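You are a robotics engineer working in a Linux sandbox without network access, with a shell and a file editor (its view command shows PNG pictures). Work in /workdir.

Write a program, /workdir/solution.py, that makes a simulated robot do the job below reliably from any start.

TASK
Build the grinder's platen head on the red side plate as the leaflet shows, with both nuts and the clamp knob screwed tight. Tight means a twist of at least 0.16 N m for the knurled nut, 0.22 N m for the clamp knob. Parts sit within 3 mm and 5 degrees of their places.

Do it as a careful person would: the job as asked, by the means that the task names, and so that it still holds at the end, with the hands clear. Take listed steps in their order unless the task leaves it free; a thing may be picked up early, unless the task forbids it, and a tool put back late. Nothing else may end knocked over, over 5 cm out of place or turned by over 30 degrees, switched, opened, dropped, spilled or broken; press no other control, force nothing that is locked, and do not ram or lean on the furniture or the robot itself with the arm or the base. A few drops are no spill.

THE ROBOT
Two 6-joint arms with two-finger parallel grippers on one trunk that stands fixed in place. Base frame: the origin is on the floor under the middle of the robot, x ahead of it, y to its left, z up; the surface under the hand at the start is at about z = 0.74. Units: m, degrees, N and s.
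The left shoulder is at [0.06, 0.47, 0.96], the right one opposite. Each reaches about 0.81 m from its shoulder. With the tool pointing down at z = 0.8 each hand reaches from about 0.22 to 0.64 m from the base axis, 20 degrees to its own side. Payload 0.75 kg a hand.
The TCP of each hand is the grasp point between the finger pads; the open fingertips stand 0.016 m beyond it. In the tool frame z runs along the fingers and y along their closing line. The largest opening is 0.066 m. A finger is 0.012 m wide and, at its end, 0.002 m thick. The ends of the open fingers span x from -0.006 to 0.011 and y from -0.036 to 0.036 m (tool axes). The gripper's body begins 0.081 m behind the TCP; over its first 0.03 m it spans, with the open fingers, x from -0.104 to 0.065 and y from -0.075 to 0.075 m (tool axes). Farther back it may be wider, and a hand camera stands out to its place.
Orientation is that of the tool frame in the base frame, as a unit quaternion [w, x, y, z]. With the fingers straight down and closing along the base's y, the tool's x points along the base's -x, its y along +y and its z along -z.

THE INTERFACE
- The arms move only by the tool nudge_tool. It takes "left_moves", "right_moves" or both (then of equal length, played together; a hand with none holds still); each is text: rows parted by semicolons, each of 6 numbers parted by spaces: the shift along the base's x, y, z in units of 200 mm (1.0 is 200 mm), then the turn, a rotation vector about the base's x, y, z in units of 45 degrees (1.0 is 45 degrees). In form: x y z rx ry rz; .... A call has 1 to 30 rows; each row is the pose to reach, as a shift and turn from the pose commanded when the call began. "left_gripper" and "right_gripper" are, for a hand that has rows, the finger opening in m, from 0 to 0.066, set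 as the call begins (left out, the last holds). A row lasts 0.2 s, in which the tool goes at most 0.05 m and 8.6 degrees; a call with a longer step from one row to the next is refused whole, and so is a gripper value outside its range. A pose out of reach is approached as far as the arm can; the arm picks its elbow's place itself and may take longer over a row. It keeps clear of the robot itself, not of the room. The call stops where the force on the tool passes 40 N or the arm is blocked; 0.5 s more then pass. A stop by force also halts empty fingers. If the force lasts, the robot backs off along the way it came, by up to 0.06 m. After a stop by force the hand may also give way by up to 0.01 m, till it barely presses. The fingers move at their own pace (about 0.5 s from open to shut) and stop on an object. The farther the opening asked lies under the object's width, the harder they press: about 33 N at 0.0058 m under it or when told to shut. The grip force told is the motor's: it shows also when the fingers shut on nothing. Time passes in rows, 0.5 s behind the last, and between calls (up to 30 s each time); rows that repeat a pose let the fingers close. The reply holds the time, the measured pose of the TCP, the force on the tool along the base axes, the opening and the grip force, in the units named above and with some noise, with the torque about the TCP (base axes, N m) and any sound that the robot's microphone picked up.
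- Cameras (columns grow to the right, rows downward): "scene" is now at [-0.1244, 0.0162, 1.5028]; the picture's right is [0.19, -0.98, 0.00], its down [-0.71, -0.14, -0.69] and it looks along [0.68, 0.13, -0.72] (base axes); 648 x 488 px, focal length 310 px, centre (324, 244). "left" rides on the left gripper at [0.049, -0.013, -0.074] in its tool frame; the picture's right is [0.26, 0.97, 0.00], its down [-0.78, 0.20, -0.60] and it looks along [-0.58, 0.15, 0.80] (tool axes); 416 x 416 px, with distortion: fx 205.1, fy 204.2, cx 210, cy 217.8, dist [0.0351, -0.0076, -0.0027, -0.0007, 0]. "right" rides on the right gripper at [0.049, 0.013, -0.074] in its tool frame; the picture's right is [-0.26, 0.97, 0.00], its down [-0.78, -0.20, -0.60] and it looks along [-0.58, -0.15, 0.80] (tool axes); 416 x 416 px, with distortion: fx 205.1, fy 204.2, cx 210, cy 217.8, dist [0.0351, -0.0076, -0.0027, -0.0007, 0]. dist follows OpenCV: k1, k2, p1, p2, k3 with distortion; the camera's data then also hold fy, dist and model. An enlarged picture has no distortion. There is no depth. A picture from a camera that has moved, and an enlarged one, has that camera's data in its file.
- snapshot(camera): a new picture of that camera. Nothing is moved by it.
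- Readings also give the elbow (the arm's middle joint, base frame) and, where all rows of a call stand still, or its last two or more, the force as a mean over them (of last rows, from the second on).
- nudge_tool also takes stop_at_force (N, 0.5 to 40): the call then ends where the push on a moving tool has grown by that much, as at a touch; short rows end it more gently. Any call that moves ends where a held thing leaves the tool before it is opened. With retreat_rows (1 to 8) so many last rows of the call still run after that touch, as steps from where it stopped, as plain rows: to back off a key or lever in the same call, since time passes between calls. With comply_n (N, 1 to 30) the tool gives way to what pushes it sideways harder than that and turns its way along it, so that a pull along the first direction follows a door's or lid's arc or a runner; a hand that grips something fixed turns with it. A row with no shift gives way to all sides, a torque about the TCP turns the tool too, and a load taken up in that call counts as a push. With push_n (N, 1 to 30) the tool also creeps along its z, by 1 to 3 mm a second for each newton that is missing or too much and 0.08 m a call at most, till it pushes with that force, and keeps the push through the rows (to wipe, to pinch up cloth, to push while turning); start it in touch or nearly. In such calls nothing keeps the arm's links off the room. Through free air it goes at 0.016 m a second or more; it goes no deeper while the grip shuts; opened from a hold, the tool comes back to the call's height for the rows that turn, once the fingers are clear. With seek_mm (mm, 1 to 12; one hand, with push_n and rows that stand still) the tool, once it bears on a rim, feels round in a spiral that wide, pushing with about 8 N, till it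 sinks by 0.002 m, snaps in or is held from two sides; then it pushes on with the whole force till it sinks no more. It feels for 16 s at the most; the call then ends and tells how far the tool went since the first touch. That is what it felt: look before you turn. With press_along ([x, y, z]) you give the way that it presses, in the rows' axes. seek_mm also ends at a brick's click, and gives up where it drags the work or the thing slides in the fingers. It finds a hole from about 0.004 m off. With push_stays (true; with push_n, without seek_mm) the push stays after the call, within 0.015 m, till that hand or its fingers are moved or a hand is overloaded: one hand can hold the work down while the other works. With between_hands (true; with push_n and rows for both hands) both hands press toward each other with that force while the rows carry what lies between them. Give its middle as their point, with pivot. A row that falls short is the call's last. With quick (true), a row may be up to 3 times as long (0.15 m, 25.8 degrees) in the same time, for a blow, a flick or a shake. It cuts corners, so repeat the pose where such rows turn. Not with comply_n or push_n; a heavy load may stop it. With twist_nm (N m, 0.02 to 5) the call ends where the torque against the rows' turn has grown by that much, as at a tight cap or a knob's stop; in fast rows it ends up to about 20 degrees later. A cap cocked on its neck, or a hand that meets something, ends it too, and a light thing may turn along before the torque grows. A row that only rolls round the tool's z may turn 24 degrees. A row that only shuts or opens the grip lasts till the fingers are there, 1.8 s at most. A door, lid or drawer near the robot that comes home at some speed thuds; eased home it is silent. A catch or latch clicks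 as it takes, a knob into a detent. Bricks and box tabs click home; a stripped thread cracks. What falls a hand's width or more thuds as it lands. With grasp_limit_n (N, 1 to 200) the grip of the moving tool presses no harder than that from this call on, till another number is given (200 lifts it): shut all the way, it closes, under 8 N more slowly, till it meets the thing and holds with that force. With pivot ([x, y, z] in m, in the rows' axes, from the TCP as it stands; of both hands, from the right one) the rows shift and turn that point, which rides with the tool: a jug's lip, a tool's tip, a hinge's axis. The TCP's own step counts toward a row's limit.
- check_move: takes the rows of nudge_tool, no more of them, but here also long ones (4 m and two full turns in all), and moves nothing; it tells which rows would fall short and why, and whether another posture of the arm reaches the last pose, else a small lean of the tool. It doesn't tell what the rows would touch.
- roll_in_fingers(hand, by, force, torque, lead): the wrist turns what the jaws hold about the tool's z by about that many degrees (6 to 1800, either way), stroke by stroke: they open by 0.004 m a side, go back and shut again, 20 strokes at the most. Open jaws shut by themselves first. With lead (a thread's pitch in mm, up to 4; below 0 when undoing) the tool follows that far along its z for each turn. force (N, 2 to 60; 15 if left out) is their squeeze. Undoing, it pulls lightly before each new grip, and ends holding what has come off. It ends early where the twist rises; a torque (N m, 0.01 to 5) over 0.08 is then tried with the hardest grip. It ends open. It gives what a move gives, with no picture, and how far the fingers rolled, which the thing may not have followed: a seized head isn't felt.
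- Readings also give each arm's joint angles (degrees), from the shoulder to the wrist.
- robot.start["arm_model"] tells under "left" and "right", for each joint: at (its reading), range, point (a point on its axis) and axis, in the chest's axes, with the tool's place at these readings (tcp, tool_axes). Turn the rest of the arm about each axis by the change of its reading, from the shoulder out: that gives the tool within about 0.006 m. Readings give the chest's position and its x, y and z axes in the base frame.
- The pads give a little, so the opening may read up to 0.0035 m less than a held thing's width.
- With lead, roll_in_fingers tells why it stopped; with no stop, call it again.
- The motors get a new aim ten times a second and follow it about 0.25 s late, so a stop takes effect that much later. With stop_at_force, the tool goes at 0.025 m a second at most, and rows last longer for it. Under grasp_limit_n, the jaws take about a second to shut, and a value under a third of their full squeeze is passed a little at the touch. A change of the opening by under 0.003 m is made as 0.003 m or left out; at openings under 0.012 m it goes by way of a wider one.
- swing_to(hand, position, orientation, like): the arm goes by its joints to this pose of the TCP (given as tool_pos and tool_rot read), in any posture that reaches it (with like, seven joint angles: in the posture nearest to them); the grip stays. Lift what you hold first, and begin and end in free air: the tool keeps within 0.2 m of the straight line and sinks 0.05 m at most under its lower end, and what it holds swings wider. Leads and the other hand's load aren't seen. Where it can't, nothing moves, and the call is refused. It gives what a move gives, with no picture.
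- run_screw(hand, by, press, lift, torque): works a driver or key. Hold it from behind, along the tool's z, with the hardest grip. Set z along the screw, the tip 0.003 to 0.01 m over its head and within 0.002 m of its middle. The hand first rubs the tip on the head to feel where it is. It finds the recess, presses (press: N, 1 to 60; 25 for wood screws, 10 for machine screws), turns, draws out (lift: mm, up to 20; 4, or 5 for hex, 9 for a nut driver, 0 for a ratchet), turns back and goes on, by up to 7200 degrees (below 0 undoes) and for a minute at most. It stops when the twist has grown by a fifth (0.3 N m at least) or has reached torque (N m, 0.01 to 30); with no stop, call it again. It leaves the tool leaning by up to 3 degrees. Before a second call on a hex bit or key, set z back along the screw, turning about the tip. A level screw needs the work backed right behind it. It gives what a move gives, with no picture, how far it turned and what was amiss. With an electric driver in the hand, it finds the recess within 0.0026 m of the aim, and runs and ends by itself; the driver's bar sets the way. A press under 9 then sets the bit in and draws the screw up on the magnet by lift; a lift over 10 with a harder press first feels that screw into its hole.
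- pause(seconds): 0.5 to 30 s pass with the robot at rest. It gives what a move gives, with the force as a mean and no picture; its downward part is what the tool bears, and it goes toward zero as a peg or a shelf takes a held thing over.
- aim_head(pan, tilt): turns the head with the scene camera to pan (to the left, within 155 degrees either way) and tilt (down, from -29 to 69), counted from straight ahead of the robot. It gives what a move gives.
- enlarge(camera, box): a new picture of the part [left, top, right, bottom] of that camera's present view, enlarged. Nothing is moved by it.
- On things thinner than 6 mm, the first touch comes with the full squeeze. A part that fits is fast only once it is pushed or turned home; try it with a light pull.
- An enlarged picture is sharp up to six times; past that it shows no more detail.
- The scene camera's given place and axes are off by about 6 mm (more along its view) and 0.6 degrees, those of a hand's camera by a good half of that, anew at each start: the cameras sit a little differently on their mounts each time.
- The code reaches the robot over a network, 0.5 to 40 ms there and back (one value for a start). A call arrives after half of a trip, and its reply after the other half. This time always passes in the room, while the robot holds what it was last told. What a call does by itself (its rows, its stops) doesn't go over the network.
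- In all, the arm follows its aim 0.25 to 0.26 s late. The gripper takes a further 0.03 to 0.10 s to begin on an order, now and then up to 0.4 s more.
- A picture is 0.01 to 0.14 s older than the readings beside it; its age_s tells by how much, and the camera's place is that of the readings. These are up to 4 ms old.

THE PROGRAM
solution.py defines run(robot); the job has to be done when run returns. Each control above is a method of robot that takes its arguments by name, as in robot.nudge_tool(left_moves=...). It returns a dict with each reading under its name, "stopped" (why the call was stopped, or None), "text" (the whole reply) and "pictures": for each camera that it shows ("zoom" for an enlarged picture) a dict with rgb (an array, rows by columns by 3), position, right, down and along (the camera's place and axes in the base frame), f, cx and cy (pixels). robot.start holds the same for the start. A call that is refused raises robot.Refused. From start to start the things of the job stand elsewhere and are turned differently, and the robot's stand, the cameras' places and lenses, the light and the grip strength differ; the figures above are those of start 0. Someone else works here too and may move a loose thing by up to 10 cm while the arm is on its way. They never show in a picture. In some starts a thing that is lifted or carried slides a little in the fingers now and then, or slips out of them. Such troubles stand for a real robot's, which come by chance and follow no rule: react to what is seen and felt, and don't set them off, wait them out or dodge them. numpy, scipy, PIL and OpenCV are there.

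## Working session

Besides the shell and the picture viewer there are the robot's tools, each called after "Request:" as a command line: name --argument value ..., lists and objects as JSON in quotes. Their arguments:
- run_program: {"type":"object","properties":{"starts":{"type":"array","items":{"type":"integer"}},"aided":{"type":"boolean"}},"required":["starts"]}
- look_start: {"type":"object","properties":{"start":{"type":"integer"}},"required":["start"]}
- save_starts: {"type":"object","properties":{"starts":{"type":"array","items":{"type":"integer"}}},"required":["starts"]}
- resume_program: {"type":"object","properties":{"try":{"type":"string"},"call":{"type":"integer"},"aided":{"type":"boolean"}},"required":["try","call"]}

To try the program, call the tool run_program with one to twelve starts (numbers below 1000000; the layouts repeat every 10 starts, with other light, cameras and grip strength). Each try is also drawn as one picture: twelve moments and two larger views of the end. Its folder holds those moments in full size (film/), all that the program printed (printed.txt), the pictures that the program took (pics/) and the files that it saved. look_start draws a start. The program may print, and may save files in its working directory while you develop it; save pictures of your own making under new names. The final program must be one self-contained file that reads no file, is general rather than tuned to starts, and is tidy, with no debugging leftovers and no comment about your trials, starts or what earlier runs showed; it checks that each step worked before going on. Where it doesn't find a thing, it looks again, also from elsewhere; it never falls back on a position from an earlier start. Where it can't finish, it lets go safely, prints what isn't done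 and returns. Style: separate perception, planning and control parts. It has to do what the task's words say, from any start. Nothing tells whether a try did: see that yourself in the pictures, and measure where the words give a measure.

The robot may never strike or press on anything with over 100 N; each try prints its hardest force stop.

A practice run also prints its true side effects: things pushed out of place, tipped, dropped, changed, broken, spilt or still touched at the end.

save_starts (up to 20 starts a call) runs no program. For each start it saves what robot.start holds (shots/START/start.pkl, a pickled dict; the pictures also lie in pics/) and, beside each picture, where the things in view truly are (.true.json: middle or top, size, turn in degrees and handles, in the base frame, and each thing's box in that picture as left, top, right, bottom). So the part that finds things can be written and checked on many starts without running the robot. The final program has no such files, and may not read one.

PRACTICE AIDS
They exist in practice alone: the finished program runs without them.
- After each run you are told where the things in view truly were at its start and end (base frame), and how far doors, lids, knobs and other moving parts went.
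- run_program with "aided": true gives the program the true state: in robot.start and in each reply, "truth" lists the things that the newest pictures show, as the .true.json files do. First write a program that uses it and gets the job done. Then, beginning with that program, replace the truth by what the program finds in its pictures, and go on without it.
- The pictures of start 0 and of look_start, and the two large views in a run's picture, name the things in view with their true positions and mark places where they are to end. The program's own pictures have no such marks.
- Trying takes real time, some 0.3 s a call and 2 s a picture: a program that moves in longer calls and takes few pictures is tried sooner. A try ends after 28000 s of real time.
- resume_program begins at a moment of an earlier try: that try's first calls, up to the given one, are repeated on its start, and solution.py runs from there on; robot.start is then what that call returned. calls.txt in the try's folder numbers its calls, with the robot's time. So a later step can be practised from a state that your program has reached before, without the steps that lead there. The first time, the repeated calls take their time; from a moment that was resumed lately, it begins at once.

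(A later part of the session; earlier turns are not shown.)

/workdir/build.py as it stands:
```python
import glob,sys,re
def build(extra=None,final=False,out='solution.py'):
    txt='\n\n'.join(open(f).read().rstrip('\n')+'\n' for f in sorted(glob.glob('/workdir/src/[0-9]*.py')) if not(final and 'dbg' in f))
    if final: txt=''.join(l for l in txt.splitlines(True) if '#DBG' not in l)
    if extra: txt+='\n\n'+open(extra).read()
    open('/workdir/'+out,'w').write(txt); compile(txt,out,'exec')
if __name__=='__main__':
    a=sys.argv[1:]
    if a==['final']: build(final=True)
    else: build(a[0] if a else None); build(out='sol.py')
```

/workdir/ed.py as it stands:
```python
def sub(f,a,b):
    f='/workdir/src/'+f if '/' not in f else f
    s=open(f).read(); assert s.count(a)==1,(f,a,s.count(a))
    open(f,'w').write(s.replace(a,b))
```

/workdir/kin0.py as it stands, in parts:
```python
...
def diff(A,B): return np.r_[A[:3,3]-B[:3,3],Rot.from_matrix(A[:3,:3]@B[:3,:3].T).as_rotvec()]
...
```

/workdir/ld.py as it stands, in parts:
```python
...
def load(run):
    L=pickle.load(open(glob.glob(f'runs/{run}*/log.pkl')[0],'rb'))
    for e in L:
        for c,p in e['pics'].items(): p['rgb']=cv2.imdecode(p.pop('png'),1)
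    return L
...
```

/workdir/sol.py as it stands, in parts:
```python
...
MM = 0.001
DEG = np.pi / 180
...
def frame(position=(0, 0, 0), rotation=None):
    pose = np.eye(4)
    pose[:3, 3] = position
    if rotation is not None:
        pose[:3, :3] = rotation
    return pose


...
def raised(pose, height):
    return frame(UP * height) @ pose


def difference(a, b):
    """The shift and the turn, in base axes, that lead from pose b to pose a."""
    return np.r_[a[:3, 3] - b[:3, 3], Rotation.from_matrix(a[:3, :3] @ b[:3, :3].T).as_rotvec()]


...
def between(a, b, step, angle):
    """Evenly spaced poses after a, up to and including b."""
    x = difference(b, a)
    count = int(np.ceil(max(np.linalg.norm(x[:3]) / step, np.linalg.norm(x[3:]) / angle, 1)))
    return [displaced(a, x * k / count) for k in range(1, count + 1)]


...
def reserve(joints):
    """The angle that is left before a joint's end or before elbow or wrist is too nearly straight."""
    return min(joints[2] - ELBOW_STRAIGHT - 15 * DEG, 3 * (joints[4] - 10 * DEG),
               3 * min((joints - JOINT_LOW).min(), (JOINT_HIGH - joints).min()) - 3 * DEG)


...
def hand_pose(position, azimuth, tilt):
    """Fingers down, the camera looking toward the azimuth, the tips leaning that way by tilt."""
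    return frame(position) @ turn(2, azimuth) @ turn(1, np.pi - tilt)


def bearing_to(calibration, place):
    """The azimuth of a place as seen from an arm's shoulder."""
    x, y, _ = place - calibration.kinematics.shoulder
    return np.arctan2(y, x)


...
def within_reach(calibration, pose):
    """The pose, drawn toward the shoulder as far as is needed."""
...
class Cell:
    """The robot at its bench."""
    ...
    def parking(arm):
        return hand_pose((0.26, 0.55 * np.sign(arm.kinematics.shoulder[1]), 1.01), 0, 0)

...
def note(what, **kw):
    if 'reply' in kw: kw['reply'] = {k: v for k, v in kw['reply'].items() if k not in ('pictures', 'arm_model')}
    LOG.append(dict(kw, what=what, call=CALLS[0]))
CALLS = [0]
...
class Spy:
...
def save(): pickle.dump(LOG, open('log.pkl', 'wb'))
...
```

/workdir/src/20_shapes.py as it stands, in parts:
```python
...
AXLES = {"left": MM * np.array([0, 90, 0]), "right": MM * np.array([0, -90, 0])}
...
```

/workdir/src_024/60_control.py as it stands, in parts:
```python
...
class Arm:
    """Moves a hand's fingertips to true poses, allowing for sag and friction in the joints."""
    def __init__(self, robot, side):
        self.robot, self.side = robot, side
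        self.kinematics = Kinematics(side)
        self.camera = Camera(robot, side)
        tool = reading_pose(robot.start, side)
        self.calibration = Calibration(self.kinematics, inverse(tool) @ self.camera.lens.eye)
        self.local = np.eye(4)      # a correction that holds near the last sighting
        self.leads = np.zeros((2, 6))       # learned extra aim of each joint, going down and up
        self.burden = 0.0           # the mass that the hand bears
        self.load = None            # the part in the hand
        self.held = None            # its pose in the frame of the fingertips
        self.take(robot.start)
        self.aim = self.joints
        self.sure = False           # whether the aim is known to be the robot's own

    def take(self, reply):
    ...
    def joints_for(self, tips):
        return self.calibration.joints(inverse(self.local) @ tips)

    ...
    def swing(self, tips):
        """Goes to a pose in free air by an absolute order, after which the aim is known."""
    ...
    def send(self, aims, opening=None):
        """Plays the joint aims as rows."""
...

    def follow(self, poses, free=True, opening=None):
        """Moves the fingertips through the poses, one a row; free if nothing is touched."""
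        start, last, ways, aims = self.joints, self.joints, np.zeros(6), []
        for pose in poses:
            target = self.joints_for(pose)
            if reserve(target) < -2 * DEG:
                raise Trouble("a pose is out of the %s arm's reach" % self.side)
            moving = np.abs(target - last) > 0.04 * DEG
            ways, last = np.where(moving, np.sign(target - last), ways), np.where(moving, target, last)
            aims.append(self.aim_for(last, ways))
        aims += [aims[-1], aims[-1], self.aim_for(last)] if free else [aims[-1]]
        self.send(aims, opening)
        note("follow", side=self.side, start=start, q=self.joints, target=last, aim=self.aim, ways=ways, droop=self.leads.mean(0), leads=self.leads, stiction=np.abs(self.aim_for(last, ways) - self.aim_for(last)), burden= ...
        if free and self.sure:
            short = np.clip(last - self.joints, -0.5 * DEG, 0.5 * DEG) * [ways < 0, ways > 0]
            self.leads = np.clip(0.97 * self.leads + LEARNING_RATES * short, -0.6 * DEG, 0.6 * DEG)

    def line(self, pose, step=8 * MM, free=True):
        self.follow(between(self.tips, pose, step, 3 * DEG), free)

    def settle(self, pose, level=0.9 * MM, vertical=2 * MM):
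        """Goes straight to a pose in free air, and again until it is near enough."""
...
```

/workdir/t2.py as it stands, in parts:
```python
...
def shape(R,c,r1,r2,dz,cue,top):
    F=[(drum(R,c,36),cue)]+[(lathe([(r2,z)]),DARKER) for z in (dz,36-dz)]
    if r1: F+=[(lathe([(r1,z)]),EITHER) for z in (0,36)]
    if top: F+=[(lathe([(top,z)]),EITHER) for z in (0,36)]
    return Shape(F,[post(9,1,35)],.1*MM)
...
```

```bash
cd /workdir; for s in 306 301; do grep -E "CARRY|lower|wiggle|RETRY|TROUBLE|at entry|truth" runs/025_start$s/log.txt | awk '/CARRY/{print substr($0,1,60);next} /at entry/{e=1} /truth/{if(e){print substr($0,1,60)};e=0;next} {print substr($0,1,75)}' | head -75; done
```

```text
47 CARRY spacer left cost 0.00 tilt 0.00 0.00 from [458.7 34
63   lower 96.70 [ 0.3 -0.6 -0.4] drift [0.0 0.0 0.0] 18.70
64   lower 92.70 [-0.7  0.1  0.4] drift [ 0.2 -0.4 -0.3] 18.70
65   lower 88.70 [ 0.4 -0.5  0.9] drift [-0.2 -0.3 -0.0] 18.70
67   lower 96.70 [-0.1  0.2 -0.7] drift [ 0.0 -0.6  0.5] 18.70
68   lower 92.70 [-0.1  0.1  0.1] drift [-0.0 -0.4  0.1] 18.70
69   lower 88.70 [-0.1  0.2  0.5] drift [-0.1 -0.4  0.1] 18.70
69  at entry [-0.1  0.2  0.5]
69    truth [-0.2 -0.2 -0.2] tilt 0 mine 0.10 at [0.49, 0.19
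70   lower 85.37 [-0.0  0.3  0.5] drift [-0.1 -0.3  0.4] 18.70
71   lower 82.03 [ 0.8 -0.0  0.0] drift [-0.1 -0.3  0.4] 18.70
72   lower 78.70 [ 0.3  0.1 -0.1] drift [-0.1 -0.3  0.4] 18.70
74   lower 69.74 [0.3 0.3 0.1] drift [-0.1 -0.3  0.4] 18.70
75   lower 60.84 [ 0.3 -0.0  0.9] drift [-0.1 -0.3  0.4] 18.70
76   lower 51.93 [-0.1  0.7  0.6] drift [-0.1 -0.3  0.4] 18.70
77   lower 43.03 [-0.3  0.6 -0.3] drift [-0.1 -0.3  0.4] 18.70
78   lower 34.12 [-0.1  0.6  0.6] drift [-0.1 -0.3  0.4] 18.70
79   lower 25.22 [0.2 0.5 0.5] drift [-0.1 -0.3  0.4] 18.70
80   lower 16.31 [0.4 0.4 0.7] drift [-0.1 -0.3  0.4] 18.70
81   lower 7.41 [0.4 0.5 0.6] drift [-0.1 -0.3  0.4] 18.70
82   lower -1.50 [0.5 0.5 1.4] drift [-0.1 -0.3  0.4] 18.70
85 CARRY spacer left cost 8.64 tilt 29.00 29.00 from [513.5 
101   lower 96.70 [ 0.5 -0.3 -0.2] drift [0.0 0.0 0.0] 18.40
102   lower 92.70 [-0.6  1.8 -3.4] drift [ 0.3 -0.2 -0.1] 18.40
103   lower 88.70 [ 1.0 -0.4  1.2] drift [-0.1  0.9 -2.1] 18.40
105   lower 96.70 [ 0.7 -0.7  1.7] drift [ 0.6  0.6 -1.4] 18.40
106   lower 92.70 [ 0.2 -0.3  1.0] drift [ 1.0  0.2 -0.4] 18.40
107   lower 88.70 [ 0.1 -0.3  0.5] drift [1.1 0.0 0.2] 18.40
107  at entry [ 0.1 -0.3  0.5]
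107    truth [ 0.1 -0.7 -0.2] tilt 1 mine 0.42 at [0.49, 0.0
108   lower 85.37 [-0.3  0.6 -1.7] drift [ 1.2 -0.1  0.5] 18.40
109   lower 82.03 [-0.0  0.5  0.2] drift [ 1.2 -0.1  0.5] 18.40
110   lower 78.70 [-0.2 -0.2  0.8] drift [ 1.2 -0.1  0.5] 18.40
112   lower 70.53 [-0.3 -0.5  0.6] drift [ 1.2 -0.1  0.5] 18.40
113   lower 61.52 [-0.1  0.2  0.3] drift [ 1.2 -0.1  0.5] 18.40
114   lower 52.52 [0.0 0.0 0.8] drift [ 1.2 -0.1  0.5] 18.40
115   lower 43.52 [ 0.4 -0.0  0.8] drift [ 1.2 -0.1  0.5] 18.40
116   lower 34.51 [0.6 0.3 0.6] drift [ 1.2 -0.1  0.5] 18.40
117   lower 25.51 [-0.2  0.7 -0.7] drift [ 1.2 -0.1  0.5] 18.40
118   lower 16.51 [0.8 0.4 2.1] drift [ 1.2 -0.1  0.5] 18.40
119   lower 7.50 [0.2 0.4 0.8] drift [ 1.2 -0.1  0.5] 18.40
120   lower -1.50 [0.7 0.7 1.0] drift [ 1.2 -0.1  0.5] 18.40
123 CARRY bearing left cost 0.00 tilt 0.00 0.00 from [487.4 
138   lower 84.70 [-0.1 -0.6 -1.3] drift [0.0 0.0 0.0] 30.30
139   lower 80.70 [-0.0 -0.2 -1.1] drift [-0.1 -0.3 -0.8] 30.30
140   lower 76.70 [-0.0  0.1  2.7] drift [-0.1 -0.5 -1.4] 30.30
140  at entry [-0.0  0.1  2.7]
140    truth [-0.2 -0.1  0.6] tilt 0 mine 0.07 at [0.49, 0.1
141   lower 73.37 [-0.4  0.2 -2.0] drift [-0.1 -0.4  0.2] 30.30
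142   lower 70.03 [ 0.3 -0.0 -1.3] drift [-0.1 -0.4  0.2] 30.30
143   lower 66.70 [ 0.4 -0.4 -1.1] drift [-0.1 -0.4  0.2] 30.30
145   lower 55.98 [ 0.2  0.1 -1.3] drift [-0.1 -0.4  0.2] 30.30
146   lower 46.40 [-0.1  0.3 -1.1] drift [-0.1 -0.4  0.2] 30.30
147   lower 36.82 [ 0.1  0.4 -1.3] drift [-0.1 -0.4  0.2] 30.30
148   lower 27.24 [ 0.0  0.3 -1.5] drift [-0.1 -0.4  0.2] 30.30
149   lower 17.66 [ 0.3  0.6 -1.2] drift [-0.1 -0.4  0.2] 30.30
150   lower 8.08 [-0.2  0.6 -1.0] drift [-0.1 -0.4  0.2] 30.30
151   lower -1.50 [0.4 0.5 0.9] drift [-0.1 -0.4  0.2] 30.30
154 CARRY bearing left cost 8.54 tilt 29.00 29.00 from [542.
171   lower 84.70 [ 0.0 -0.6 -2.6] drift [0.0 0.0 0.0] 30.60
172   lower 80.70 [ 0.6 -0.0  0.3] drift [ 0.0 -0.3 -1.6] 30.60
173   lower 76.70 [-0.2 -0.2  0.9] drift [ 0.4 -0.4 -1.4] 30.60
173  at entry [-0.2 -0.2  0.9]
173    truth [-0.6  0.2  0.4] tilt 1 mine 0.29 at [0.489, 0.
174   lower 73.37 [ 0.4  0.8 -2.0] drift [ 0.2 -0.5 -0.8] 30.60
175   lower 70.03 [-0.4  0.3  0.7] drift [ 0.2 -0.5 -0.8] 30.60
176   lower 66.70 [ 1.0  0.4 -0.8] drift [ 0.2 -0.5 -0.8] 30.60
178   lower 56.28 [ 0.9 -0.4  1.0] drift [ 0.2 -0.5 -0.8] 30.60
179   lower 46.65 [ 0.9 -0.6  3.3] drift [ 0.2 -0.5 -0.8] 30.30
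180   wiggle 46.65 [ 0.7 -0.6  3.1] drift [ 0.2 -0.5 -0.8] 30.30
181   wiggle 46.65 [ 0.6 -0.6  2.7] drift [ 0.2 -0.5 -0.8] 30.30
182   lower 37.02 [ 0.8 -0.1  0.9] drift [ 0.2 -0.5 -0.8] 30.30
183   lower 27.39 [ 0.7  0.0 -0.2] drift [ 0.2 -0.5 -0.8] 30.30
184   lower 17.76 [0.8 0.1 0.9] drift [ 0.2 -0.5 -0.8] 30.30
185   lower 8.13 [0.6 0.3 0.9] drift [ 0.2 -0.5 -0.8] 30.30
47 CARRY spacer left cost 2.25 tilt 15.00 15.00 from [368.2 
65   lower 96.70 [ 0.7  0.5 -1.3] drift [0.0 0.0 0.0] 18.60
66   lower 92.70 [1.0 0.0 2.7] drift [ 0.4  0.3 -0.8] 18.60
67   lower 88.70 [-0.2 -0.8  1.0] drift [1.0 0.3 0.8] 18.60
69   lower 96.70 [-0.7 -2.0  1.4] drift [ 0.9 -0.1  1.4] 18.60
70   lower 92.70 [1.2 1.2 0.7] drift [ 0.5 -1.3  2.2] 18.60
71   lower 88.70 [-1.4 -0.2 -0.2] drift [ 1.2 -0.6  2.6] 18.60
73   lower 96.70 [-0.3  1.2 -2.8] drift [ 0.4 -0.8  2.5] 18.60
74   lower 92.70 [0.6 0.0 0.0] drift [ 0.2 -0.1  0.8] 18.60
75   lower 88.70 [0.2 0.0 1.1] drift [ 0.6 -0.1  0.9] 18.60
75  at entry [0.2 0.0 1.1]
75    truth [-0.4 -0.0  0.2] tilt 0 mine 0.35 at [0.49, 0.09
76   lower 85.37 [0.0 0.4 0.7] drift [ 0.7 -0.0  1.5] 18.60
77   lower 82.03 [0.2 0.1 0.7] drift [ 0.7 -0.0  1.5] 18.60
78   lower 78.70 [ 0.2 -0.0  1.1] drift [ 0.7 -0.0  1.5] 18.60
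80   lower 70.76 [-0.2  0.9  0.6] drift [ 0.7 -0.0  1.5] 18.60
81   lower 61.73 [0.1 0.5 1.4] drift [ 0.7 -0.0  1.5] 18.60
82   lower 52.70 [-0.0 -0.1  1.5] drift [ 0.7 -0.0  1.5] 18.60
83   lower 43.67 [-0.6  0.3  0.6] drift [ 0.7 -0.0  1.5] 18.60
84   lower 34.63 [-0.5  0.1  0.7] drift [ 0.7 -0.0  1.5] 18.60
85   lower 25.60 [0.0 0.0 0.7] drift [ 0.7 -0.0  1.5] 18.60
86   lower 16.57 [ 0.1 -0.1  0.7] drift [ 0.7 -0.0  1.5] 18.60
87   lower 7.53 [-0.6  0.2 -0.8] drift [ 0.7 -0.0  1.5] 18.60
88   lower -1.50 [0.3 0.2 1.1] drift [ 0.7 -0.0  1.5] 18.60
91 CARRY spacer right cost 17.52 tilt 36.00 36.00 from [425.
112   lower 96.70 [ 0.2 -0.1  0.9] drift [0.0 0.0 0.0] 18.60
113   lower 92.70 [-0.2  0.4  2.3] drift [ 0.1 -0.1  0.5] 18.60
114   lower 88.70 [-1.2 -0.6 -0.6] drift [0.0 0.2 1.9] 18.60
118   lower 96.70 [ 0.3 -0.6 -4.4] drift [-0.7 -0.2  1.5] 18.60
119   lower 92.70 [-0.1 -0.1  0.2] drift [-0.6 -0.5 -1.1] 18.60
120   lower 88.70 [1.9 1.0 2.4] drift [-0.6 -0.6 -1.0] 18.60
122   lower 96.70 [-1.2 -1.8 -1.0] drift [0.5 0.0 0.4] 18.60
123   lower 92.70 [-0.5 -0.6  2.4] drift [-0.2 -1.1 -0.2] 18.60
124   lower 88.70 [2.4 0.7 2.2] drift [-0.5 -1.4  1.2] 18.60
126   lower 96.70 [-1.4 -1.1 -5.1] drift [ 1.0 -1.0  2.5] 18.60
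127   lower 92.70 [0.7 1.9 1.6] drift [ 0.1 -1.6 -0.5] 18.60
128   lower 88.70 [-1.4  0.3 -0.2] drift [ 0.6 -0.5  0.5] 18.60
130   lower 96.70 [ 0.8 -0.7 -0.1] drift [-0.3 -0.3  0.3] 18.60
131   lower 92.70 [ 0.1 -0.7 -0.9] drift [ 0.2 -0.7  0.3] 18.60
132   lower 88.70 [0.3 0.8 2.8] drift [ 0.3 -1.1 -0.3] 18.60
132  at entry [0.3 0.8 2.8]
132    truth [-0.1 -0.8  0.5] tilt 0 mine 0.16 at [0.49, -0.
133   lower 85.37 [-0.5  0.5 -1.3] drift [ 0.5 -0.7  1.4] 18.60
134   lower 82.03 [-0.4  0.7 -0.8] drift [ 0.5 -0.7  1.4] 18.60
135   lower 78.70 [-1.1  0.3 -1.9] drift [ 0.5 -0.7  1.4] 18.60
137   lower 67.02 [-0.3  0.3  0.1] drift [ 0.5 -0.7  1.4] 18.60
138   lower 57.23 [-0.0  0.0 -0.1] drift [ 0.5 -0.7  1.4] 18.60
139   lower 47.44 [ 0.0  0.4 -1.0] drift [ 0.5 -0.7  1.4] 18.60
140   lower 37.65 [ 0.0  0.6 -1.8] drift [ 0.5 -0.7  1.4] 18.60
141   lower 27.86 [-0.0  0.8 -1.4] drift [ 0.5 -0.7  1.4] 18.60
142   lower 18.08 [-0.0  0.5  2.0] drift [ 0.5 -0.7  1.4] 18.60
143   lower 8.29 [ 0.3  0.7 -0.2] drift [ 0.5 -0.7  1.4] 18.60
144   lower -1.50 [-0.1  1.2  1.5] drift [ 0.5 -0.7  1.4] 18.60
147 CARRY bearing left cost 2.25 tilt 15.00 15.00 from [400.
164   lower 84.70 [ 0.8 -0.4 -0.7] drift [0.0 0.0 0.0] 30.80
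165   lower 80.70 [ 0.3  0.0 -0.1] drift [ 0.5 -0.2 -0.4] 30.80
166   lower 76.70 [ 0.8 -0.7  0.5] drift [ 0.7 -0.2 -0.5] 30.80
169   lower 84.70 [-1.4  1.3  0.4] drift [ 1.1 -0.6 -0.2] 30.80
170   lower 80.70 [-1.7  1.4 -0.6] drift [0.3 0.2 0.0] 30.80
171   lower 76.70 [ 0.5 -0.5 -0.6] drift [-0.7  1.0 -0.3] 30.80
171  at entry [ 0.5 -0.5 -0.6]
171    truth [ 0.2 -0.5 -0.1] tilt 0 mine 0.07 at [0.491, 0.
172   lower 73.37 [ 0.8 -0.7  0.1] drift [-0.4  0.7 -0.7] 30.80
173   lower 70.03 [ 1.1 -0.9  1.2] drift [-0.4  0.7 -0.7] 30.80
174   lower 66.70 [ 0.8 -0.8  1.0] drift [-0.4  0.7 -0.7] 30.80
176   lower 57.84 [ 0.6 -1.0  0.4] drift [-0.4  0.7 -0.7] 30.80
177   lower 47.95 [0.4 0.0 1.3] drift [-0.4  0.7 -0.7] 30.70
178   lower 38.06 [0.6 0.2 0.1] drift [-0.4  0.7 -0.7] 30.90
179   lower 28.17 [0.4 0.4 1.9] drift [-0.4  0.7 -0.7] 30.90
180   lower 18.28 [0.5 0.3 1.7] drift [-0.4  0.7 -0.7] 30.90
181   lower 8.39 [0.4 0.4 1.9] drift [-0.4  0.7 -0.7] 30.90
182   lower -1.50 [0.3 0.4 1.9] drift [-0.4  0.7 -0.7] 30.90
185 CARRY bearing right cost 13.00 tilt 36.00 36.00 from [34
205   lower 84.70 [ 0.6 -0.4 -0.4] drift [0.0 0.0 0.0] 30.60
206   lower 80.70 [ 0.2 -0.1  0.3] drift [ 0.3 -0.2 -0.3] 30.60
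```

```bash
cd /workdir; python3 - <<'EOF'
from ed import sub
sub('60_control.py','''    def follow(self, poses, free=True, opening=None):
        """Moves the fingertips through the poses, one a row; free if nothing is touched."""
        start, last, ways, aims = self.joints, self.joints, np.zeros(6), []
''','''    def follow(self, poses, free=True, opening=None, onward=False):
        """Moves the fingertips through the poses, one a row; free if nothing is touched.

        Onward, it goes on from where the last move was to end, so that no joint turns back.
        """
        last, ways = self.course if onward else (self.joints, np.zeros(6))
        start, aims = self.joints, []
''')
sub('60_control.py','''        self.send(aims, opening)
        note(''','''        self.course = last, ways
        self.send(aims, opening)
        note(''')
sub('60_control.py','''        self.aim = self.joints
        self.sure = False  ''','''        self.aim = self.joints
        self.course = self.joints, np.zeros(6)      # the last target and the way each joint went
        self.sure = False  ''')
EOF
cat > x8.py <<'EOF'
def run(robot):
    robot = Spy(robot); rng = np.random.default_rng(1); R = []
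    arms = {s: Arm(robot, s) for s in AXLES}
    for a in arms.values(): a.swing(Cell.parking(a))
    for side, arm in arms.items():
        sg = 1 if side == 'left' else -1
        for y, tilt in ((0.19, 0), (0.09, 15), (0.01, 25), (-0.09, 36)):
            for variant in ('ff3', 'ff6', 'meas', 'ff3', 'ff6', 'meas'):
                place = np.array([0.49, y * sg, 0.93]) + rng.normal(0, 0.003, 3)
                P = hand_pose(place, bearing_to(arm.calibration, place) + rng.uniform(-.3, .3), tilt * DEG)
                if reserve(arm.joints_for(raised(P, 0.02))) < 8 * DEG: continue
                far = within_reach(arm.calibration, frame((-0.05, 0.05 * sg, 0.03)) @ P)
                arm.line(far, 25 * MM); arm.line(raised(P, 16 * MM), 15 * MM)
                drift = np.zeros(3); rec = []
                row = (6.3 if variant == 'ff6' else 3.2) * MM
                def go(a, b, onward=True):
                    A, B = (frame(-drift) @ raised(P, h * MM) for h in (a, b))
                    if variant == 'meas' or not onward: arm.line(B, row, free=False)
                    else: arm.follow(between(A, B, row, DEG), free=False, onward=True)
                    return difference(arm.tips, raised(P, b * MM))[:3]
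                for k in range(3):
                    go(0, 16, False); m = go(16, 3.5); rec.append(m)
                    if k == 2: break
                    drift = drift + 0.8 * m
                rec += [go(3.5, 0.2), go(0.2, -3.2), go(-3.2, -6.5)]
                R.append((side, y, variant, np.array(rec), bearing_to(arm.calibration, place)))
        arm.line(raised(arm.tips, 0.03)); arm.swing(Cell.parking(arm))
    pickle.dump(R, open('R.pkl', 'wb')); save()
EOF
python3 build.py x8.py
```

```text
(no output)
```

Request:
run_program --starts '[301,306]'

```text
start 301: the program ran to its end; ended at 597 s after 402 calls; force stops 0; side effects: none; picture: runs/026_start301/film.png
truly, at the start (base frame, m): short spacer middle [0.37, 0.104, 0.763], turned -67.0 degrees; sealed bearing middle [0.32, 0.218, 0.762], turned -67.0 degrees; distance sleeve middle [0.518, -0.158, 0.775], turned -110.0 degrees; rubber tyred wheel middle [0.498, -0.313, 0.764], turned -117.0 degrees; sealed bearing middle [0.377, 0.243, 0.762], turned -67.0 degrees; thrust washer middle [0.434, 0.267, 0.759], turned -67.0 degrees; short spacer middle [0.427, 0.129, 0.763], turned -67.0 degrees; sealed bearing middle [0.345, 0.161, 0.762], turned -67.0 degrees; distance sleeve middle [0.497, -0.216, 0.775], turned -110.0 degrees; blue idler wheel middle [0.606, -0.333, 0.764], turned -127.0 degrees; sealed bearing middle [0.402, 0.186, 0.762], turned -67.0 degrees; thrust washer middle [0.459, 0.21, 0.759], turned -67.0 degrees; flat platen middle [0.657, -0.168, 0.772], turned -86.0 degrees; knurled nut middle [0.46, -0.136, 0.764], turned -110.0 degrees; knurled nut middle [0.439, -0.195, 0.764], turned -110.0 degrees; clamp knob middle [0.484, 0.154, 0.795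], turned -67.0 degrees
truly, at the end (base frame, m): short spacer middle [0.37, 0.104, 0.763], turned -67.0 degrees; sealed bearing middle [0.32, 0.218, 0.762], turned -67.0 degrees; distance sleeve middle [0.518, -0.158, 0.775], turned -110.0 degrees; rubber tyred wheel middle [0.498, -0.313, 0.764], turned -117.0 degrees; sealed bearing middle [0.377, 0.243, 0.762], turned -67.0 degrees; thrust washer middle [0.434, 0.267, 0.759], turned -67.0 degrees; short spacer middle [0.427, 0.129, 0.763], turned -67.0 degrees; sealed bearing middle [0.345, 0.161, 0.762], turned -67.0 degrees; distance sleeve middle [0.497, -0.216, 0.775], turned -110.0 degrees; blue idler wheel middle [0.606, -0.333, 0.764], turned -127.0 degrees; sealed bearing middle [0.402, 0.186, 0.762], turned -67.0 degrees; thrust washer middle [0.459, 0.21, 0.759], turned -67.0 degrees; flat platen middle [0.657, -0.168, 0.772], turned -86.0 degrees; knurled nut middle [0.46, -0.136, 0.764], turned -110.0 degrees; knurled nut middle [0.439, -0.195, 0.764], turned -110.0 degrees; clamp knob middle [0.484, 0.154, 0.795], turned -67.0 degrees

start 306: the program ran to its end; ended at 589 s after 402 calls; force stops 0; side effects: none; picture: runs/026_start306/film.png
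truly, at the start (base frame, m): short spacer middle [0.459, 0.346, 0.763], turned -118.0 degrees; sealed bearing middle [0.516, 0.456, 0.762], turned -118.0 degrees; distance sleeve middle [0.47, -0.067, 0.775], turned -105.0 degrees; rubber tyred wheel middle [0.518, -0.302, 0.764], turned -92.0 degrees; sealed bearing middle [0.571, 0.427, 0.762], turned -118.0 degrees; thrust washer middle [0.626, 0.398, 0.759], turned -118.0 degrees; short spacer middle [0.514, 0.317, 0.763], turned -118.0 degrees; sealed bearing middle [0.488, 0.401, 0.762], turned -118.0 degrees; distance sleeve middle [0.454, -0.127, 0.775], turned -105.0 degrees; blue idler wheel middle [0.626, -0.263, 0.764], turned -109.0 degrees; sealed bearing middle [0.543, 0.372, 0.762], turned -118.0 degrees; thrust washer middle [0.598, 0.343, 0.759], turned -118.0 degrees; flat platen middle [0.613, -0.08, 0.772], turned -87.0 degrees; knurled nut middle [0.41, -0.051, 0.764], turned -105.0 degrees; knurled nut middle [0.394, -0.111, 0.764], turned -105.0 degrees; clamp knob middle [0.569, 0.288, 0.795], turned -118.0 degrees
truly, at the end (base frame, m): short spacer middle [0.459, 0.346, 0.763], turned -118.0 degrees; sealed bearing middle [0.516, 0.456, 0.762], turned -118.0 degrees; distance sleeve middle [0.47, -0.067, 0.775], turned -105.0 degrees; rubber tyred wheel middle [0.518, -0.302, 0.764], turned -92.0 degrees; sealed bearing middle [0.571, 0.427, 0.762], turned -118.0 degrees; thrust washer middle [0.626, 0.398, 0.759], turned -118.0 degrees; short spacer middle [0.514, 0.317, 0.763], turned -118.0 degrees; sealed bearing middle [0.488, 0.401, 0.762], turned -118.0 degrees; distance sleeve middle [0.454, -0.127, 0.775], turned -105.0 degrees; blue idler wheel middle [0.626, -0.263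, 0.764], turned -109.0 degrees; sealed bearing middle [0.543, 0.372, 0.762], turned -118.0 degrees; thrust washer middle [0.598, 0.343, 0.759], turned -118.0 degrees; flat platen middle [0.613, -0.08, 0.772], turned -87.0 degrees; knurled nut middle [0.41, -0.051, 0.764], turned -105.0 degrees; knurled nut middle [0.394, -0.111, 0.764], turned -105.0 degrees; clamp knob middle [0.569, 0.288, 0.795], turned -118.0 degrees
```

```bash
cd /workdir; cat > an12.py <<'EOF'
import pickle,glob,sys,numpy as np
np.set_printoptions(suppress=True,precision=2,linewidth=200)
R=sum((pickle.load(open(f,'rb')) for f in glob.glob('runs/%s_*/R.pkl'%sys.argv[1])),[])
for v in sorted(set(r[2] for r in R)):
    A=np.array([r[3]@np.array([[np.cos(r[4]),-np.sin(r[4]),0],[np.sin(r[4]),np.cos(r[4]),0],[0,0,1]]) for r in R if r[2]==v])*1e3
    print(v,len(A))
    for i in range(A.shape[1]): print('  ',i,'mean',A[:,i].mean(0),'rms',np.sqrt((A[:,i]**2).mean(0)),'max lat',np.hypot(*A[:,i,:2].T).max().round(2))
    print('   step diffs rms',np.sqrt((np.diff(A[:,2:],axis=1)**2).mean(0)).tolist().__repr__() and np.sqrt((np.diff(A[:,2:],axis=1)**2).mean(0)).ravel())
EOF
python3 an12.py 026
```

```text
ff3 24
   0 mean [ 0.04  0.14 -1.32] rms [0.61 0.84 1.75] max lat 1.98
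   1 mean [ 0.    0.14 -0.19] rms [0.75 1.1  1.13] max lat 3.12
   2 mean [ 0.2   0.11 -0.43] rms [0.92 0.86 1.68] max lat 2.33
   3 mean [ 0.2   0.03 -0.44] rms [0.8  0.93 1.6 ] max lat 1.97
   4 mean [-0.04  0.04 -0.71] rms [0.93 0.95 1.44] max lat 2.18
   5 mean [ 0.16  0.04 -0.26] rms [0.74 1.02 1.19] max lat 2.15
   step diffs rms [0.45 0.25 0.77 0.61 0.2  1.02 0.47 0.23 1.02]
ff6 24
   0 mean [ 0.32 -0.05 -1.43] rms [0.84 0.67 1.96] max lat 2.05
   1 mean [-0.29  0.05 -0.41] rms [0.92 0.65 2.12] max lat 2.04
   2 mean [-0.13  0.16 -0.05] rms [0.79 0.64 2.34] max lat 2.19
   3 mean [-0.14  0.21 -0.18] rms [0.74 0.68 2.71] max lat 2.11
   4 mean [-0.07  0.23 -0.32] rms [0.76 0.7  2.79] max lat 2.16
   5 mean [ 0.03  0.24 -0.21] rms [0.79 0.76 2.45] max lat 2.0
   step diffs rms [0.52 0.14 0.85 0.5  0.15 0.79 0.57 0.17 1.13]
meas 24
   0 mean [ 0.02  0.11 -1.28] rms [0.75 0.54 2.34] max lat 2.2
   1 mean [-0.15  0.18 -0.36] rms [0.88 0.58 2.85] max lat 2.15
   2 mean [0.13 0.13 0.32] rms [0.84 0.72 3.  ] max lat 1.9
   3 mean [0.28 0.01 0.16] rms [1.04 0.59 2.2 ] max lat 3.22
   4 mean [ 0.13 -0.16  0.61] rms [0.96 0.42 2.35] max lat 2.44
   5 mean [ 0.19 -0.09  0.45] rms [0.96 0.49 2.87] max lat 2.26
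   step diffs rms [0.99 0.79 3.83 1.18 0.6  3.02 0.87 0.35 2.28]
```

```bash
cd /workdir; cat > an13.py <<'EOF'
import pickle,glob,sys,numpy as np
np.set_printoptions(suppress=True,precision=2,linewidth=200)
R=sum((pickle.load(open(f,'rb')) for f in glob.glob('runs/%s_*/R.pkl'%sys.argv[1])),[])
A=np.array([r[3]@np.array([[np.cos(r[4]),-np.sin(r[4]),0],[np.sin(r[4]),np.cos(r[4]),0],[0,0,1]]) for r in R if r[2]!='meas'])*1e3
for ax in range(3):
    x=A[:,:2,ax].ravel(); y=A[:,1:3,ax].ravel(); k=(x@y)/(x@x); print(ax,'slope',k,'resid',np.std(y-k*x))
for r,a in list(zip([r for r in R if r[2]!='meas'],A))[:24]: print(r[0],r[1],r[2],'rad',a[:,0].round(1),'tan',a[:,1].round(1),'z',a[:,2].round(1))
L=pickle.load(open('runs/026_start301/log.pkl','rb'))
F=[n for n in L if n['what']=='follow'][2:40]
for n in F: print(n['call'],n['n'],n['free'],'ways',n['ways'].astype(int),'move',np.degrees(n['target']-n['start'])[[0,1,2,4]],'err',np.degrees(n['q']-n['target'])[[0,1,2,4]],'aim-q',np.degrees(n['aim']-n['q'])[[0,1,2,4]])
EOF
python3 an13.py 026
```

```text
0 slope -0.4693231086238847 resid 0.7626110315653275
1 slope -0.6664866823458117 resid 0.5999288545767781
2 slope -0.33799142504212976 resid 1.6870696120661755
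left 0.19 ff3 rad [-0.   0.2  0.5  0.8  0.4  0.2] tan [ 1.1 -0.3 -1.  -0.9 -1.  -1.2] z [ 1.1 -0.9  0.6  0.2  0.  -0.6]
left 0.19 ff6 rad [ 0.5  0.3 -0.8 -0.3 -0.5 -0.2] tan [ 0.3 -0.6  1.   1.1  1.2  1. ] z [-1.7  0.4 -0.1  1.1 -0.8  0.9]
left 0.19 ff3 rad [-0.3 -0.2  0.1  0.3  0.9  0.6] tan [ 1.8 -1.7  1.5  1.3  1.6  1.6] z [-2.5  1.1 -0.7 -0.8 -0.4 -0.2]
left 0.19 ff6 rad [ 0.8 -0.6 -0.4 -0.9 -0.5 -0.4] tan [ 1.1 -0.4 -0.4 -0.3 -0.1 -0.3] z [-1.4 -0.8  0.4  0.7  0.9  1. ]
left 0.09 ff3 rad [ 0.4 -1.4  0.9  0.5  0.6  0.1] tan [ 0.5 -0.5  1.6  1.9  1.9  2.1] z [-1.1 -2.   0.7  0.8  0.9 -0.4]
left 0.09 ff6 rad [ 0.5 -0.5  1.2  0.3  0.4  0.5] tan [-0.7  1.7 -0.1 -0.1 -0.2 -0.3] z [ 0.7 -0.4  0.7 -0.4  0.3  1.1]
left 0.09 ff3 rad [ 0.2  0.2 -0.4 -0.6 -0.2 -0.1] tan [-0.2 -0.   0.7  0.6  0.5  0.8] z [ 0.2  1.  -1.  -0.7 -1.  -0.6]
left 0.09 ff6 rad [ 0.7 -0.4  0.2  0.2 -0.   0. ] tan [0.3 0.  0.5 0.4 0.6 0.5] z [ 0.1 -0.9  0.9  1.2  0.8  0.8]
left 0.01 ff3 rad [-0.5  0.8 -0.3 -0.  -0.2  0.6] tan [ 0.2 -0.3  0.7  1.   1.   1.3] z [-2.4  1.3  0.4  0.5  0.4  1.2]
left 0.01 ff6 rad [ 0.6 -0.8  0.4  0.1  0.   0.4] tan [-0.3  0.2 -0.4 -0.3 -0.3 -0.2] z [-2.  -2.6  0.5  0.2 -1.1  0.2]
left 0.01 ff3 rad [ 0.4 -0.7 -0.3 -0.2 -0.2 -0. ] tan [ 1.8 -2.   1.1  0.6  0.9  0.9] z [-1.4  0.2 -2.  -2.3 -1.4 -0.1]
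left 0.01 ff6 rad [ 0.8 -0.4  0.1 -0.1 -0.5  0.2] tan [-0.5  0.1  0.   0.3  0.   0.2] z [-1.6 -1.5  0.9  1.   0.5  1. ]
right 0.19 ff3 rad [ 0.3 -0.3 -0.1 -0.  -0.2  0.3] tan [0.1 0.2 0.3 0.5 0.5 0.3] z [ 1.   0.1 -0.4 -0.6 -0.2  1. ]
right 0.19 ff6 rad [ 0.1  0.  -0.1 -0.3 -0.1 -0. ] tan [ 0.3  0.1 -0.2 -0.2 -0.2 -0.2] z [-1.4  0.4  0.9  0.6  1.1  1. ]
right 0.19 ff3 rad [-0.4  0.7  0.3 -0.  -0.1 -0.2] tan [ 0.1  0.1 -0.1  0.1  0.   0.2] z [-1.4  1.3 -0.4 -0.2  0.4  0.8]
right 0.19 ff6 rad [-0.2 -0.1  0.4 -0.2  0.7  0.6] tan [-0.8  0.9  0.5  0.4  0.1  0.3] z [ 0.4 -1.   0.5 -0.7  0.4  0.1]
right 0.09 ff3 rad [ 0.4  0.4 -0.2 -1.  -0.5 -0.4] tan [ 0.2  0.4 -1.  -1.2 -1.  -1.2] z [-0.8  0.   0.5 -1.4 -0.2  0. ]
right 0.09 ff6 rad [-0.1 -0.5 -0.2  0.3  0.7 -0. ] tan [-0.8  0.5 -0.1  0.1  0.2 -0.1] z [-1.1 -0.5 -0.7 -0.4 -0.2 -2.4]
right 0.09 ff3 rad [ 0.2 -0.5 -0.2  0.  -0.4 -0.5] tan [ 0.   0.4 -0.3 -0.4 -0.6 -0.6] z [ 0.2  0.6 -0.2  0.1 -1.7 -1.7]
right 0.09 ff6 rad [-0.4 -0.4  0.1  0.1  0.2  0.2] tan [ 0.9 -0.9  0.5  0.8  0.6  0.9] z [-1.3  0.8 -0.   0.1  0.4  0.2]
right 0.01 ff3 rad [ 0.   0.  -1.  -0.7 -1.2 -0.4] tan [ 0.8 -0.  -0.1 -0.2 -0.5 -0.2] z [-1.3  0.  -1.7 -0.3 -1.6 -0.7]
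right 0.01 ff6 rad [-0.6  0.5 -0.4  0.  -0.6 -0.5] tan [ 0.2  0.1 -0.3 -0.2 -0.  -0.3] z [-3.5 -0.7 -0.2 -0.2 -0.7  0.1]
right 0.01 ff3 rad [-0.9  0.6  0.1  0.1 -0.5  0.5] tan [-0.6 -0.3  0.1  0.  -0.1  0.1] z [-2.1 -0.4 -1.5 -2.  -2.2 -0.7]
right 0.01 ff6 rad [ 0.8 -0.9 -0.1  0.2  0.1  0. ] tan [ 0.2  0.1 -0.4 -0.   0.   0.2] z [-1.3 -1.   1.1  1.3  1.5  1.4]
5 1 False ways [-1 -1 -1  1  1  0] move [-0.17 -0.09 -0.08  0.33] err [-0.02  0.06 -0.15  0.12] aim-q [-0.25 -2.02 -0.82 -0.02]
6 4 False ways [-1  1  1  1 -1  0] move [ 0.02  0.15  2.17 -2.36] err [-0.03 -0.07  0.23 -0.36] aim-q [-0.24 -0.48 -0.36  0.14]
7 5 False ways [ 0 -1 -1 -1  1  0] move [ 0.   -0.2  -2.18  2.62] err [ 0.01 -0.1   0.43 -0.35] aim-q [-0.1  -1.85 -1.4   0.45]
8 4 False ways [ 0  1  1 -1 -1  0] move [-0.01  0.28  1.6  -1.88] err [ 0.01 -0.01 -0.18 -0.19] aim-q [-0.1  -0.54  0.04 -0.03]
9 4 False ways [ 1 -1 -1  1  1  1] move [ 0.08 -0.41 -1.27  2.05] err [-0.06  0.06  0.14 -0.38] aim-q [ 0.15 -2.   -1.12  0.48]
10 4 False ways [ 1  1  1  1 -1  1] move [ 0.06  0.18  1.85 -1.85] err [-0.09  0.24 -0.42  0.14] aim-q [ 0.18 -0.79  0.29 -0.36]
11 2 False ways [ 1  1  1  1 -1  1] move [ 0.09 -0.16  0.92 -0.72] err [-0.1   0.18 -0.22 -0.03] aim-q [ 0.19 -0.73  0.09 -0.18]
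12 2 False ways [ 1  1  1  1 -1  1] move [ 0.1  -0.09  0.72 -0.55] err [-0.1   0.13 -0.06 -0.08] aim-q [ 0.19 -0.68 -0.08 -0.14]
13 2 False ways [ 1  1  1  1 -1  1] move [ 0.1  -0.03  0.53 -0.48] err [-0.07  0.09 -0.13 -0.05] aim-q [ 0.17 -0.64 -0.   -0.16]
14 7 True ways [-1 -1  1  0 -1 -1] move [ -1.83 -15.08  17.78  -2.6 ] err [-0.11 -0.16  0.05  0.32] aim-q [ 0.03 -0.88 -0.59 -0.38]
15 5 True ways [ 1  1 -1  1  1  1] move [  2.03  15.52 -22.27   6.55] err [-0.33 -0.23 -0.07  0.04] aim-q [ 0.27 -0.99 -0.49 -0.12]
16 1 False ways [ 1  1  1  0 -1  1] move [ 0.33  0.23  0.07 -0.04] err [-0.18 -0.02  0.24 -0.46] aim-q [ 0.42 -0.41 -0.39  0.2 ]
17 2 False ways [ 1  1  1  0 -1  1] move [ 0.18  0.24  1.77 -1.78] err [-0.05  0.   -0.09 -0.24] aim-q [ 0.29 -0.43 -0.06 -0.02]
18 2 False ways [ 1 -1 -1  0  1  1] move [ 0.08 -0.47 -1.43  2.23] err [ 0.04  0.14  0.31 -0.06] aim-q [ 0.2  -2.01 -1.26  0.15]
19 2 False ways [ 1  1  1  0 -1  1] move [-0.04  0.1   1.68 -2.16] err [ 0.13 -0.1   0.41 -0.44] aim-q [ 0.11 -0.33 -0.55  0.18]
20 3 False ways [-1  1 -1  0  1  0] move [-0.26  0.06 -2.98  3.05] err [ 0.12  0.03  0.29 -0.07] aim-q [-0.35 -0.46 -1.24  0.16]
21 2 False ways [-1  1  1  0 -1  0] move [-0.12  0.18  1.73 -2.17] err [-0.02  0.03  0.06 -0.13] aim-q [-0.2  -0.46 -0.21 -0.13]
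22 1 False ways [-1  1  1  0 -1  0] move [ 0.02  0.04  0.44 -0.45] err [-0.03  0.14 -0.07 -0.08] aim-q [-0.2  -0.56 -0.08 -0.18]
23 1 False ways [-1  1  1  0 -1  0] move [ 0.03 -0.05  0.57 -0.51] err [-0.03  0.08  0.24 -0.27] aim-q [-0.2  -0.51 -0.39  0.01]
24 1 False ways [-1  1  1  0 -1  0] move [ 0.03  0.01  0.23 -0.3 ] err [-0.05  0.05  0.05 -0.15] aim-q [-0.18 -0.48 -0.2  -0.11]
25 4 True ways [-1 -1  1  1 -1  1] move [ -1.63 -16.1   18.85  -2.7 ] err [ 0.26  0.44 -0.36  0.05] aim-q [-0.26 -1.37 -0.19 -0.13]
26 5 True ways [ 1  1 -1  0  1  1] move [  1.64  14.9  -21.77   6.75] err [ 0.16  0.34 -0.18 -0.15] aim-q [-0.2  -1.61 -0.33  0.07]
27 1 False ways [-1 -1  1  0  1 -1] move [-0.16 -0.34  0.18  0.15] err [-0.09  0.27 -0.13  0.44] aim-q [-0.24 -2.38  0.07 -0.33]
28 4 False ways [ 1 -1  1  0 -1  0] move [ 0.09 -0.04  2.15 -2.68] err [-0.05 -0.37  0.76 -0.8 ] aim-q [ 0.22 -1.74 -0.82  0.53]
29 5 False ways [ 1  1 -1  1  1  0] move [ 0.1   0.14 -2.9   3.16] err [-0.05 -0.24  0.8  -0.58] aim-q [ 0.23 -0.37 -1.71  0.69]
30 4 False ways [ 1  1  1 -1 -1  1] move [ 0.06  0.45  1.23 -1.66] err [-0.08 -0.35  0.66 -0.53] aim-q [ 0.26 -0.26 -0.72  0.27]
31 4 False ways [ 1  1 -1 -1  1  1] move [ 0.09  0.26 -2.85  2.81] err [-0.07 -0.18  0.44 -0.18] aim-q [ 0.24 -0.43 -1.35  0.29]
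32 4 False ways [ 1  1  1 -1 -1  1] move [ 0.05  0.39  1.6  -2.06] err [-0.07 -0.21  0.32 -0.44] aim-q [ 0.24 -0.4  -0.38  0.18]
33 2 False ways [ 1  1  1 -1 -1  1] move [ 0.08  0.29  0.18 -0.14] err [-0.07 -0.23  0.39 -0.49] aim-q [ 0.25 -0.38 -0.45  0.22]
34 2 False ways [ 1  1  1 -1 -1  1] move [ 0.07  0.31  0.12 -0.11] err [-0.08 -0.16  0.43 -0.51] aim-q [ 0.25 -0.46 -0.49  0.25]
35 1 False ways [ 1  1  1 -1 -1  1] move [ 0.08  0.24  0.05 -0.06] err [-0.07 -0.13  0.35 -0.49] aim-q [ 0.24 -0.49 -0.41  0.23]
36 4 True ways [-1 -1  1 -1 -1 -1] move [ -1.51 -16.15  19.38  -2.97] err [-0.23  0.07 -0.37  0.14] aim-q [ 0.16 -1.21 -0.11 -0.22]
37 5 True ways [ 1  1 -1  1  1  1] move [  2.09  15.15 -21.48   6.49] err [ 0.2  -0.19  0.25  0.06] aim-q [-0.23 -1.18 -0.69 -0.15]
38 1 False ways [-1  1 -1  1 -1 -1] move [-0.2   0.19 -0.25 -0.06] err [-0.02  0.06 -0.   -0.14] aim-q [-0.22 -0.56 -0.98 -0.14]
39 4 False ways [-1  1  1  1 -1 -1] move [ 0.02  0.18  1.97 -2.08] err [-0.04 -0.    0.36 -0.29] aim-q [-0.2  -0.49 -0.33  0.02]
40 5 False ways [ 1 -1 -1  1  1  1] move [ 0.09 -0.16 -2.73  2.84] err [-0.05 -0.06  0.1   0.06] aim-q [ 0.15 -2.07 -1.07  0.04]
41 4 False ways [ 1  1  1  1 -1  1] move [ 0.05  0.27  1.9  -2.29] err [-0.06 -0.41  1.12 -0.85] aim-q [ 0.16 -0.08 -1.09  0.58]
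42 5 False ways [ 1  1 -1  1  1  1] move [ 0.1   0.39 -3.56  3.32] err [-0.1   0.06 -0.    0.15] aim-q [ 0.2  -0.56 -0.98 -0.05]
```

```bash
cd /workdir; python3 - <<'EOF'
from ed import sub
sub('60_control.py','''        self.course = last, ways
''','''        self.course = last, ways * (not free)
''')
EOF
cat > x8.py <<'EOF'
def run(robot):
    robot = Spy(robot); rng = np.random.default_rng(1); R = []
    arms = {s: Arm(robot, s) for s in AXLES}
    for a in arms.values(): a.swing(Cell.parking(a))
    for side, arm in arms.items():
        sg = 1 if side == 'left' else -1
        for y, tilt in ((0.19, 0), (0.09, 15), (0.01, 25), (-0.06, 36)):
            for variant in ('a', 'b', 'c') * 2:
                place = np.array([0.49, y * sg, 0.90]) + rng.normal(0, 0.003, 3)
                P = hand_pose(place, bearing_to(arm.calibration, place) + rng.uniform(-.3, .3), tilt * DEG)
                if reserve(arm.joints_for(raised(P, 0.02))) < 8 * DEG: continue
                P = raised(P, 0.015)
                far = within_reach(arm.calibration, frame((-0.05, 0.05 * sg, 0.03)) @ P)
                arm.line(far, 25 * MM); arm.line(raised(P, 16 * MM), 15 * MM)
                drift = np.zeros(3); c0 = CALLS[0]
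                def go(a, b):
                    A, B = (frame(-drift) @ raised(P, h * MM) for h in (a, b))
                    arm.follow(between(A, B, 3.2 * MM, DEG), free=False, onward=True)
                    return difference(arm.tips, raised(P, b * MM))[:3]
                for k in range(7):
                    if variant == 'c': arm.line(frame(-drift) @ raised(P, 16 * MM))
                    else: arm.settle(frame(-drift) @ raised(P, 16 * MM), 0.6 * MM, 3 * MM)
                    m = go(16, 3.5)
                    if k == 0: m0 = m
                    if np.hypot(*m[:2]) < (0.55 + 0.08 * k) * MM and abs(m[2]) < 2.5 * MM: break
                    if variant != 'a' and k < 6: drift = drift + 0.3 * m
                rec = [m0, m0, m, go(3.5, 0.2), go(0.2, -3.2), go(-3.2, -6.5)]
                R.append((side, y, variant, np.array(rec), bearing_to(arm.calibration, place), k + 1, CALLS[0] - c0))
        arm.line(raised(arm.tips, 0.03)); arm.swing(Cell.parking(arm))
    pickle.dump(R, open('R.pkl', 'wb')); save()
EOF
python3 build.py x8.py; cat >> an12.py <<'EOF'
    if len(R[0])>5: print('   passes',np.bincount([r[5] for r in R if r[2]==v]),'calls',np.mean([r[6] for r in R if r[2]==v]))
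EOF
```

```text
(no output)
```

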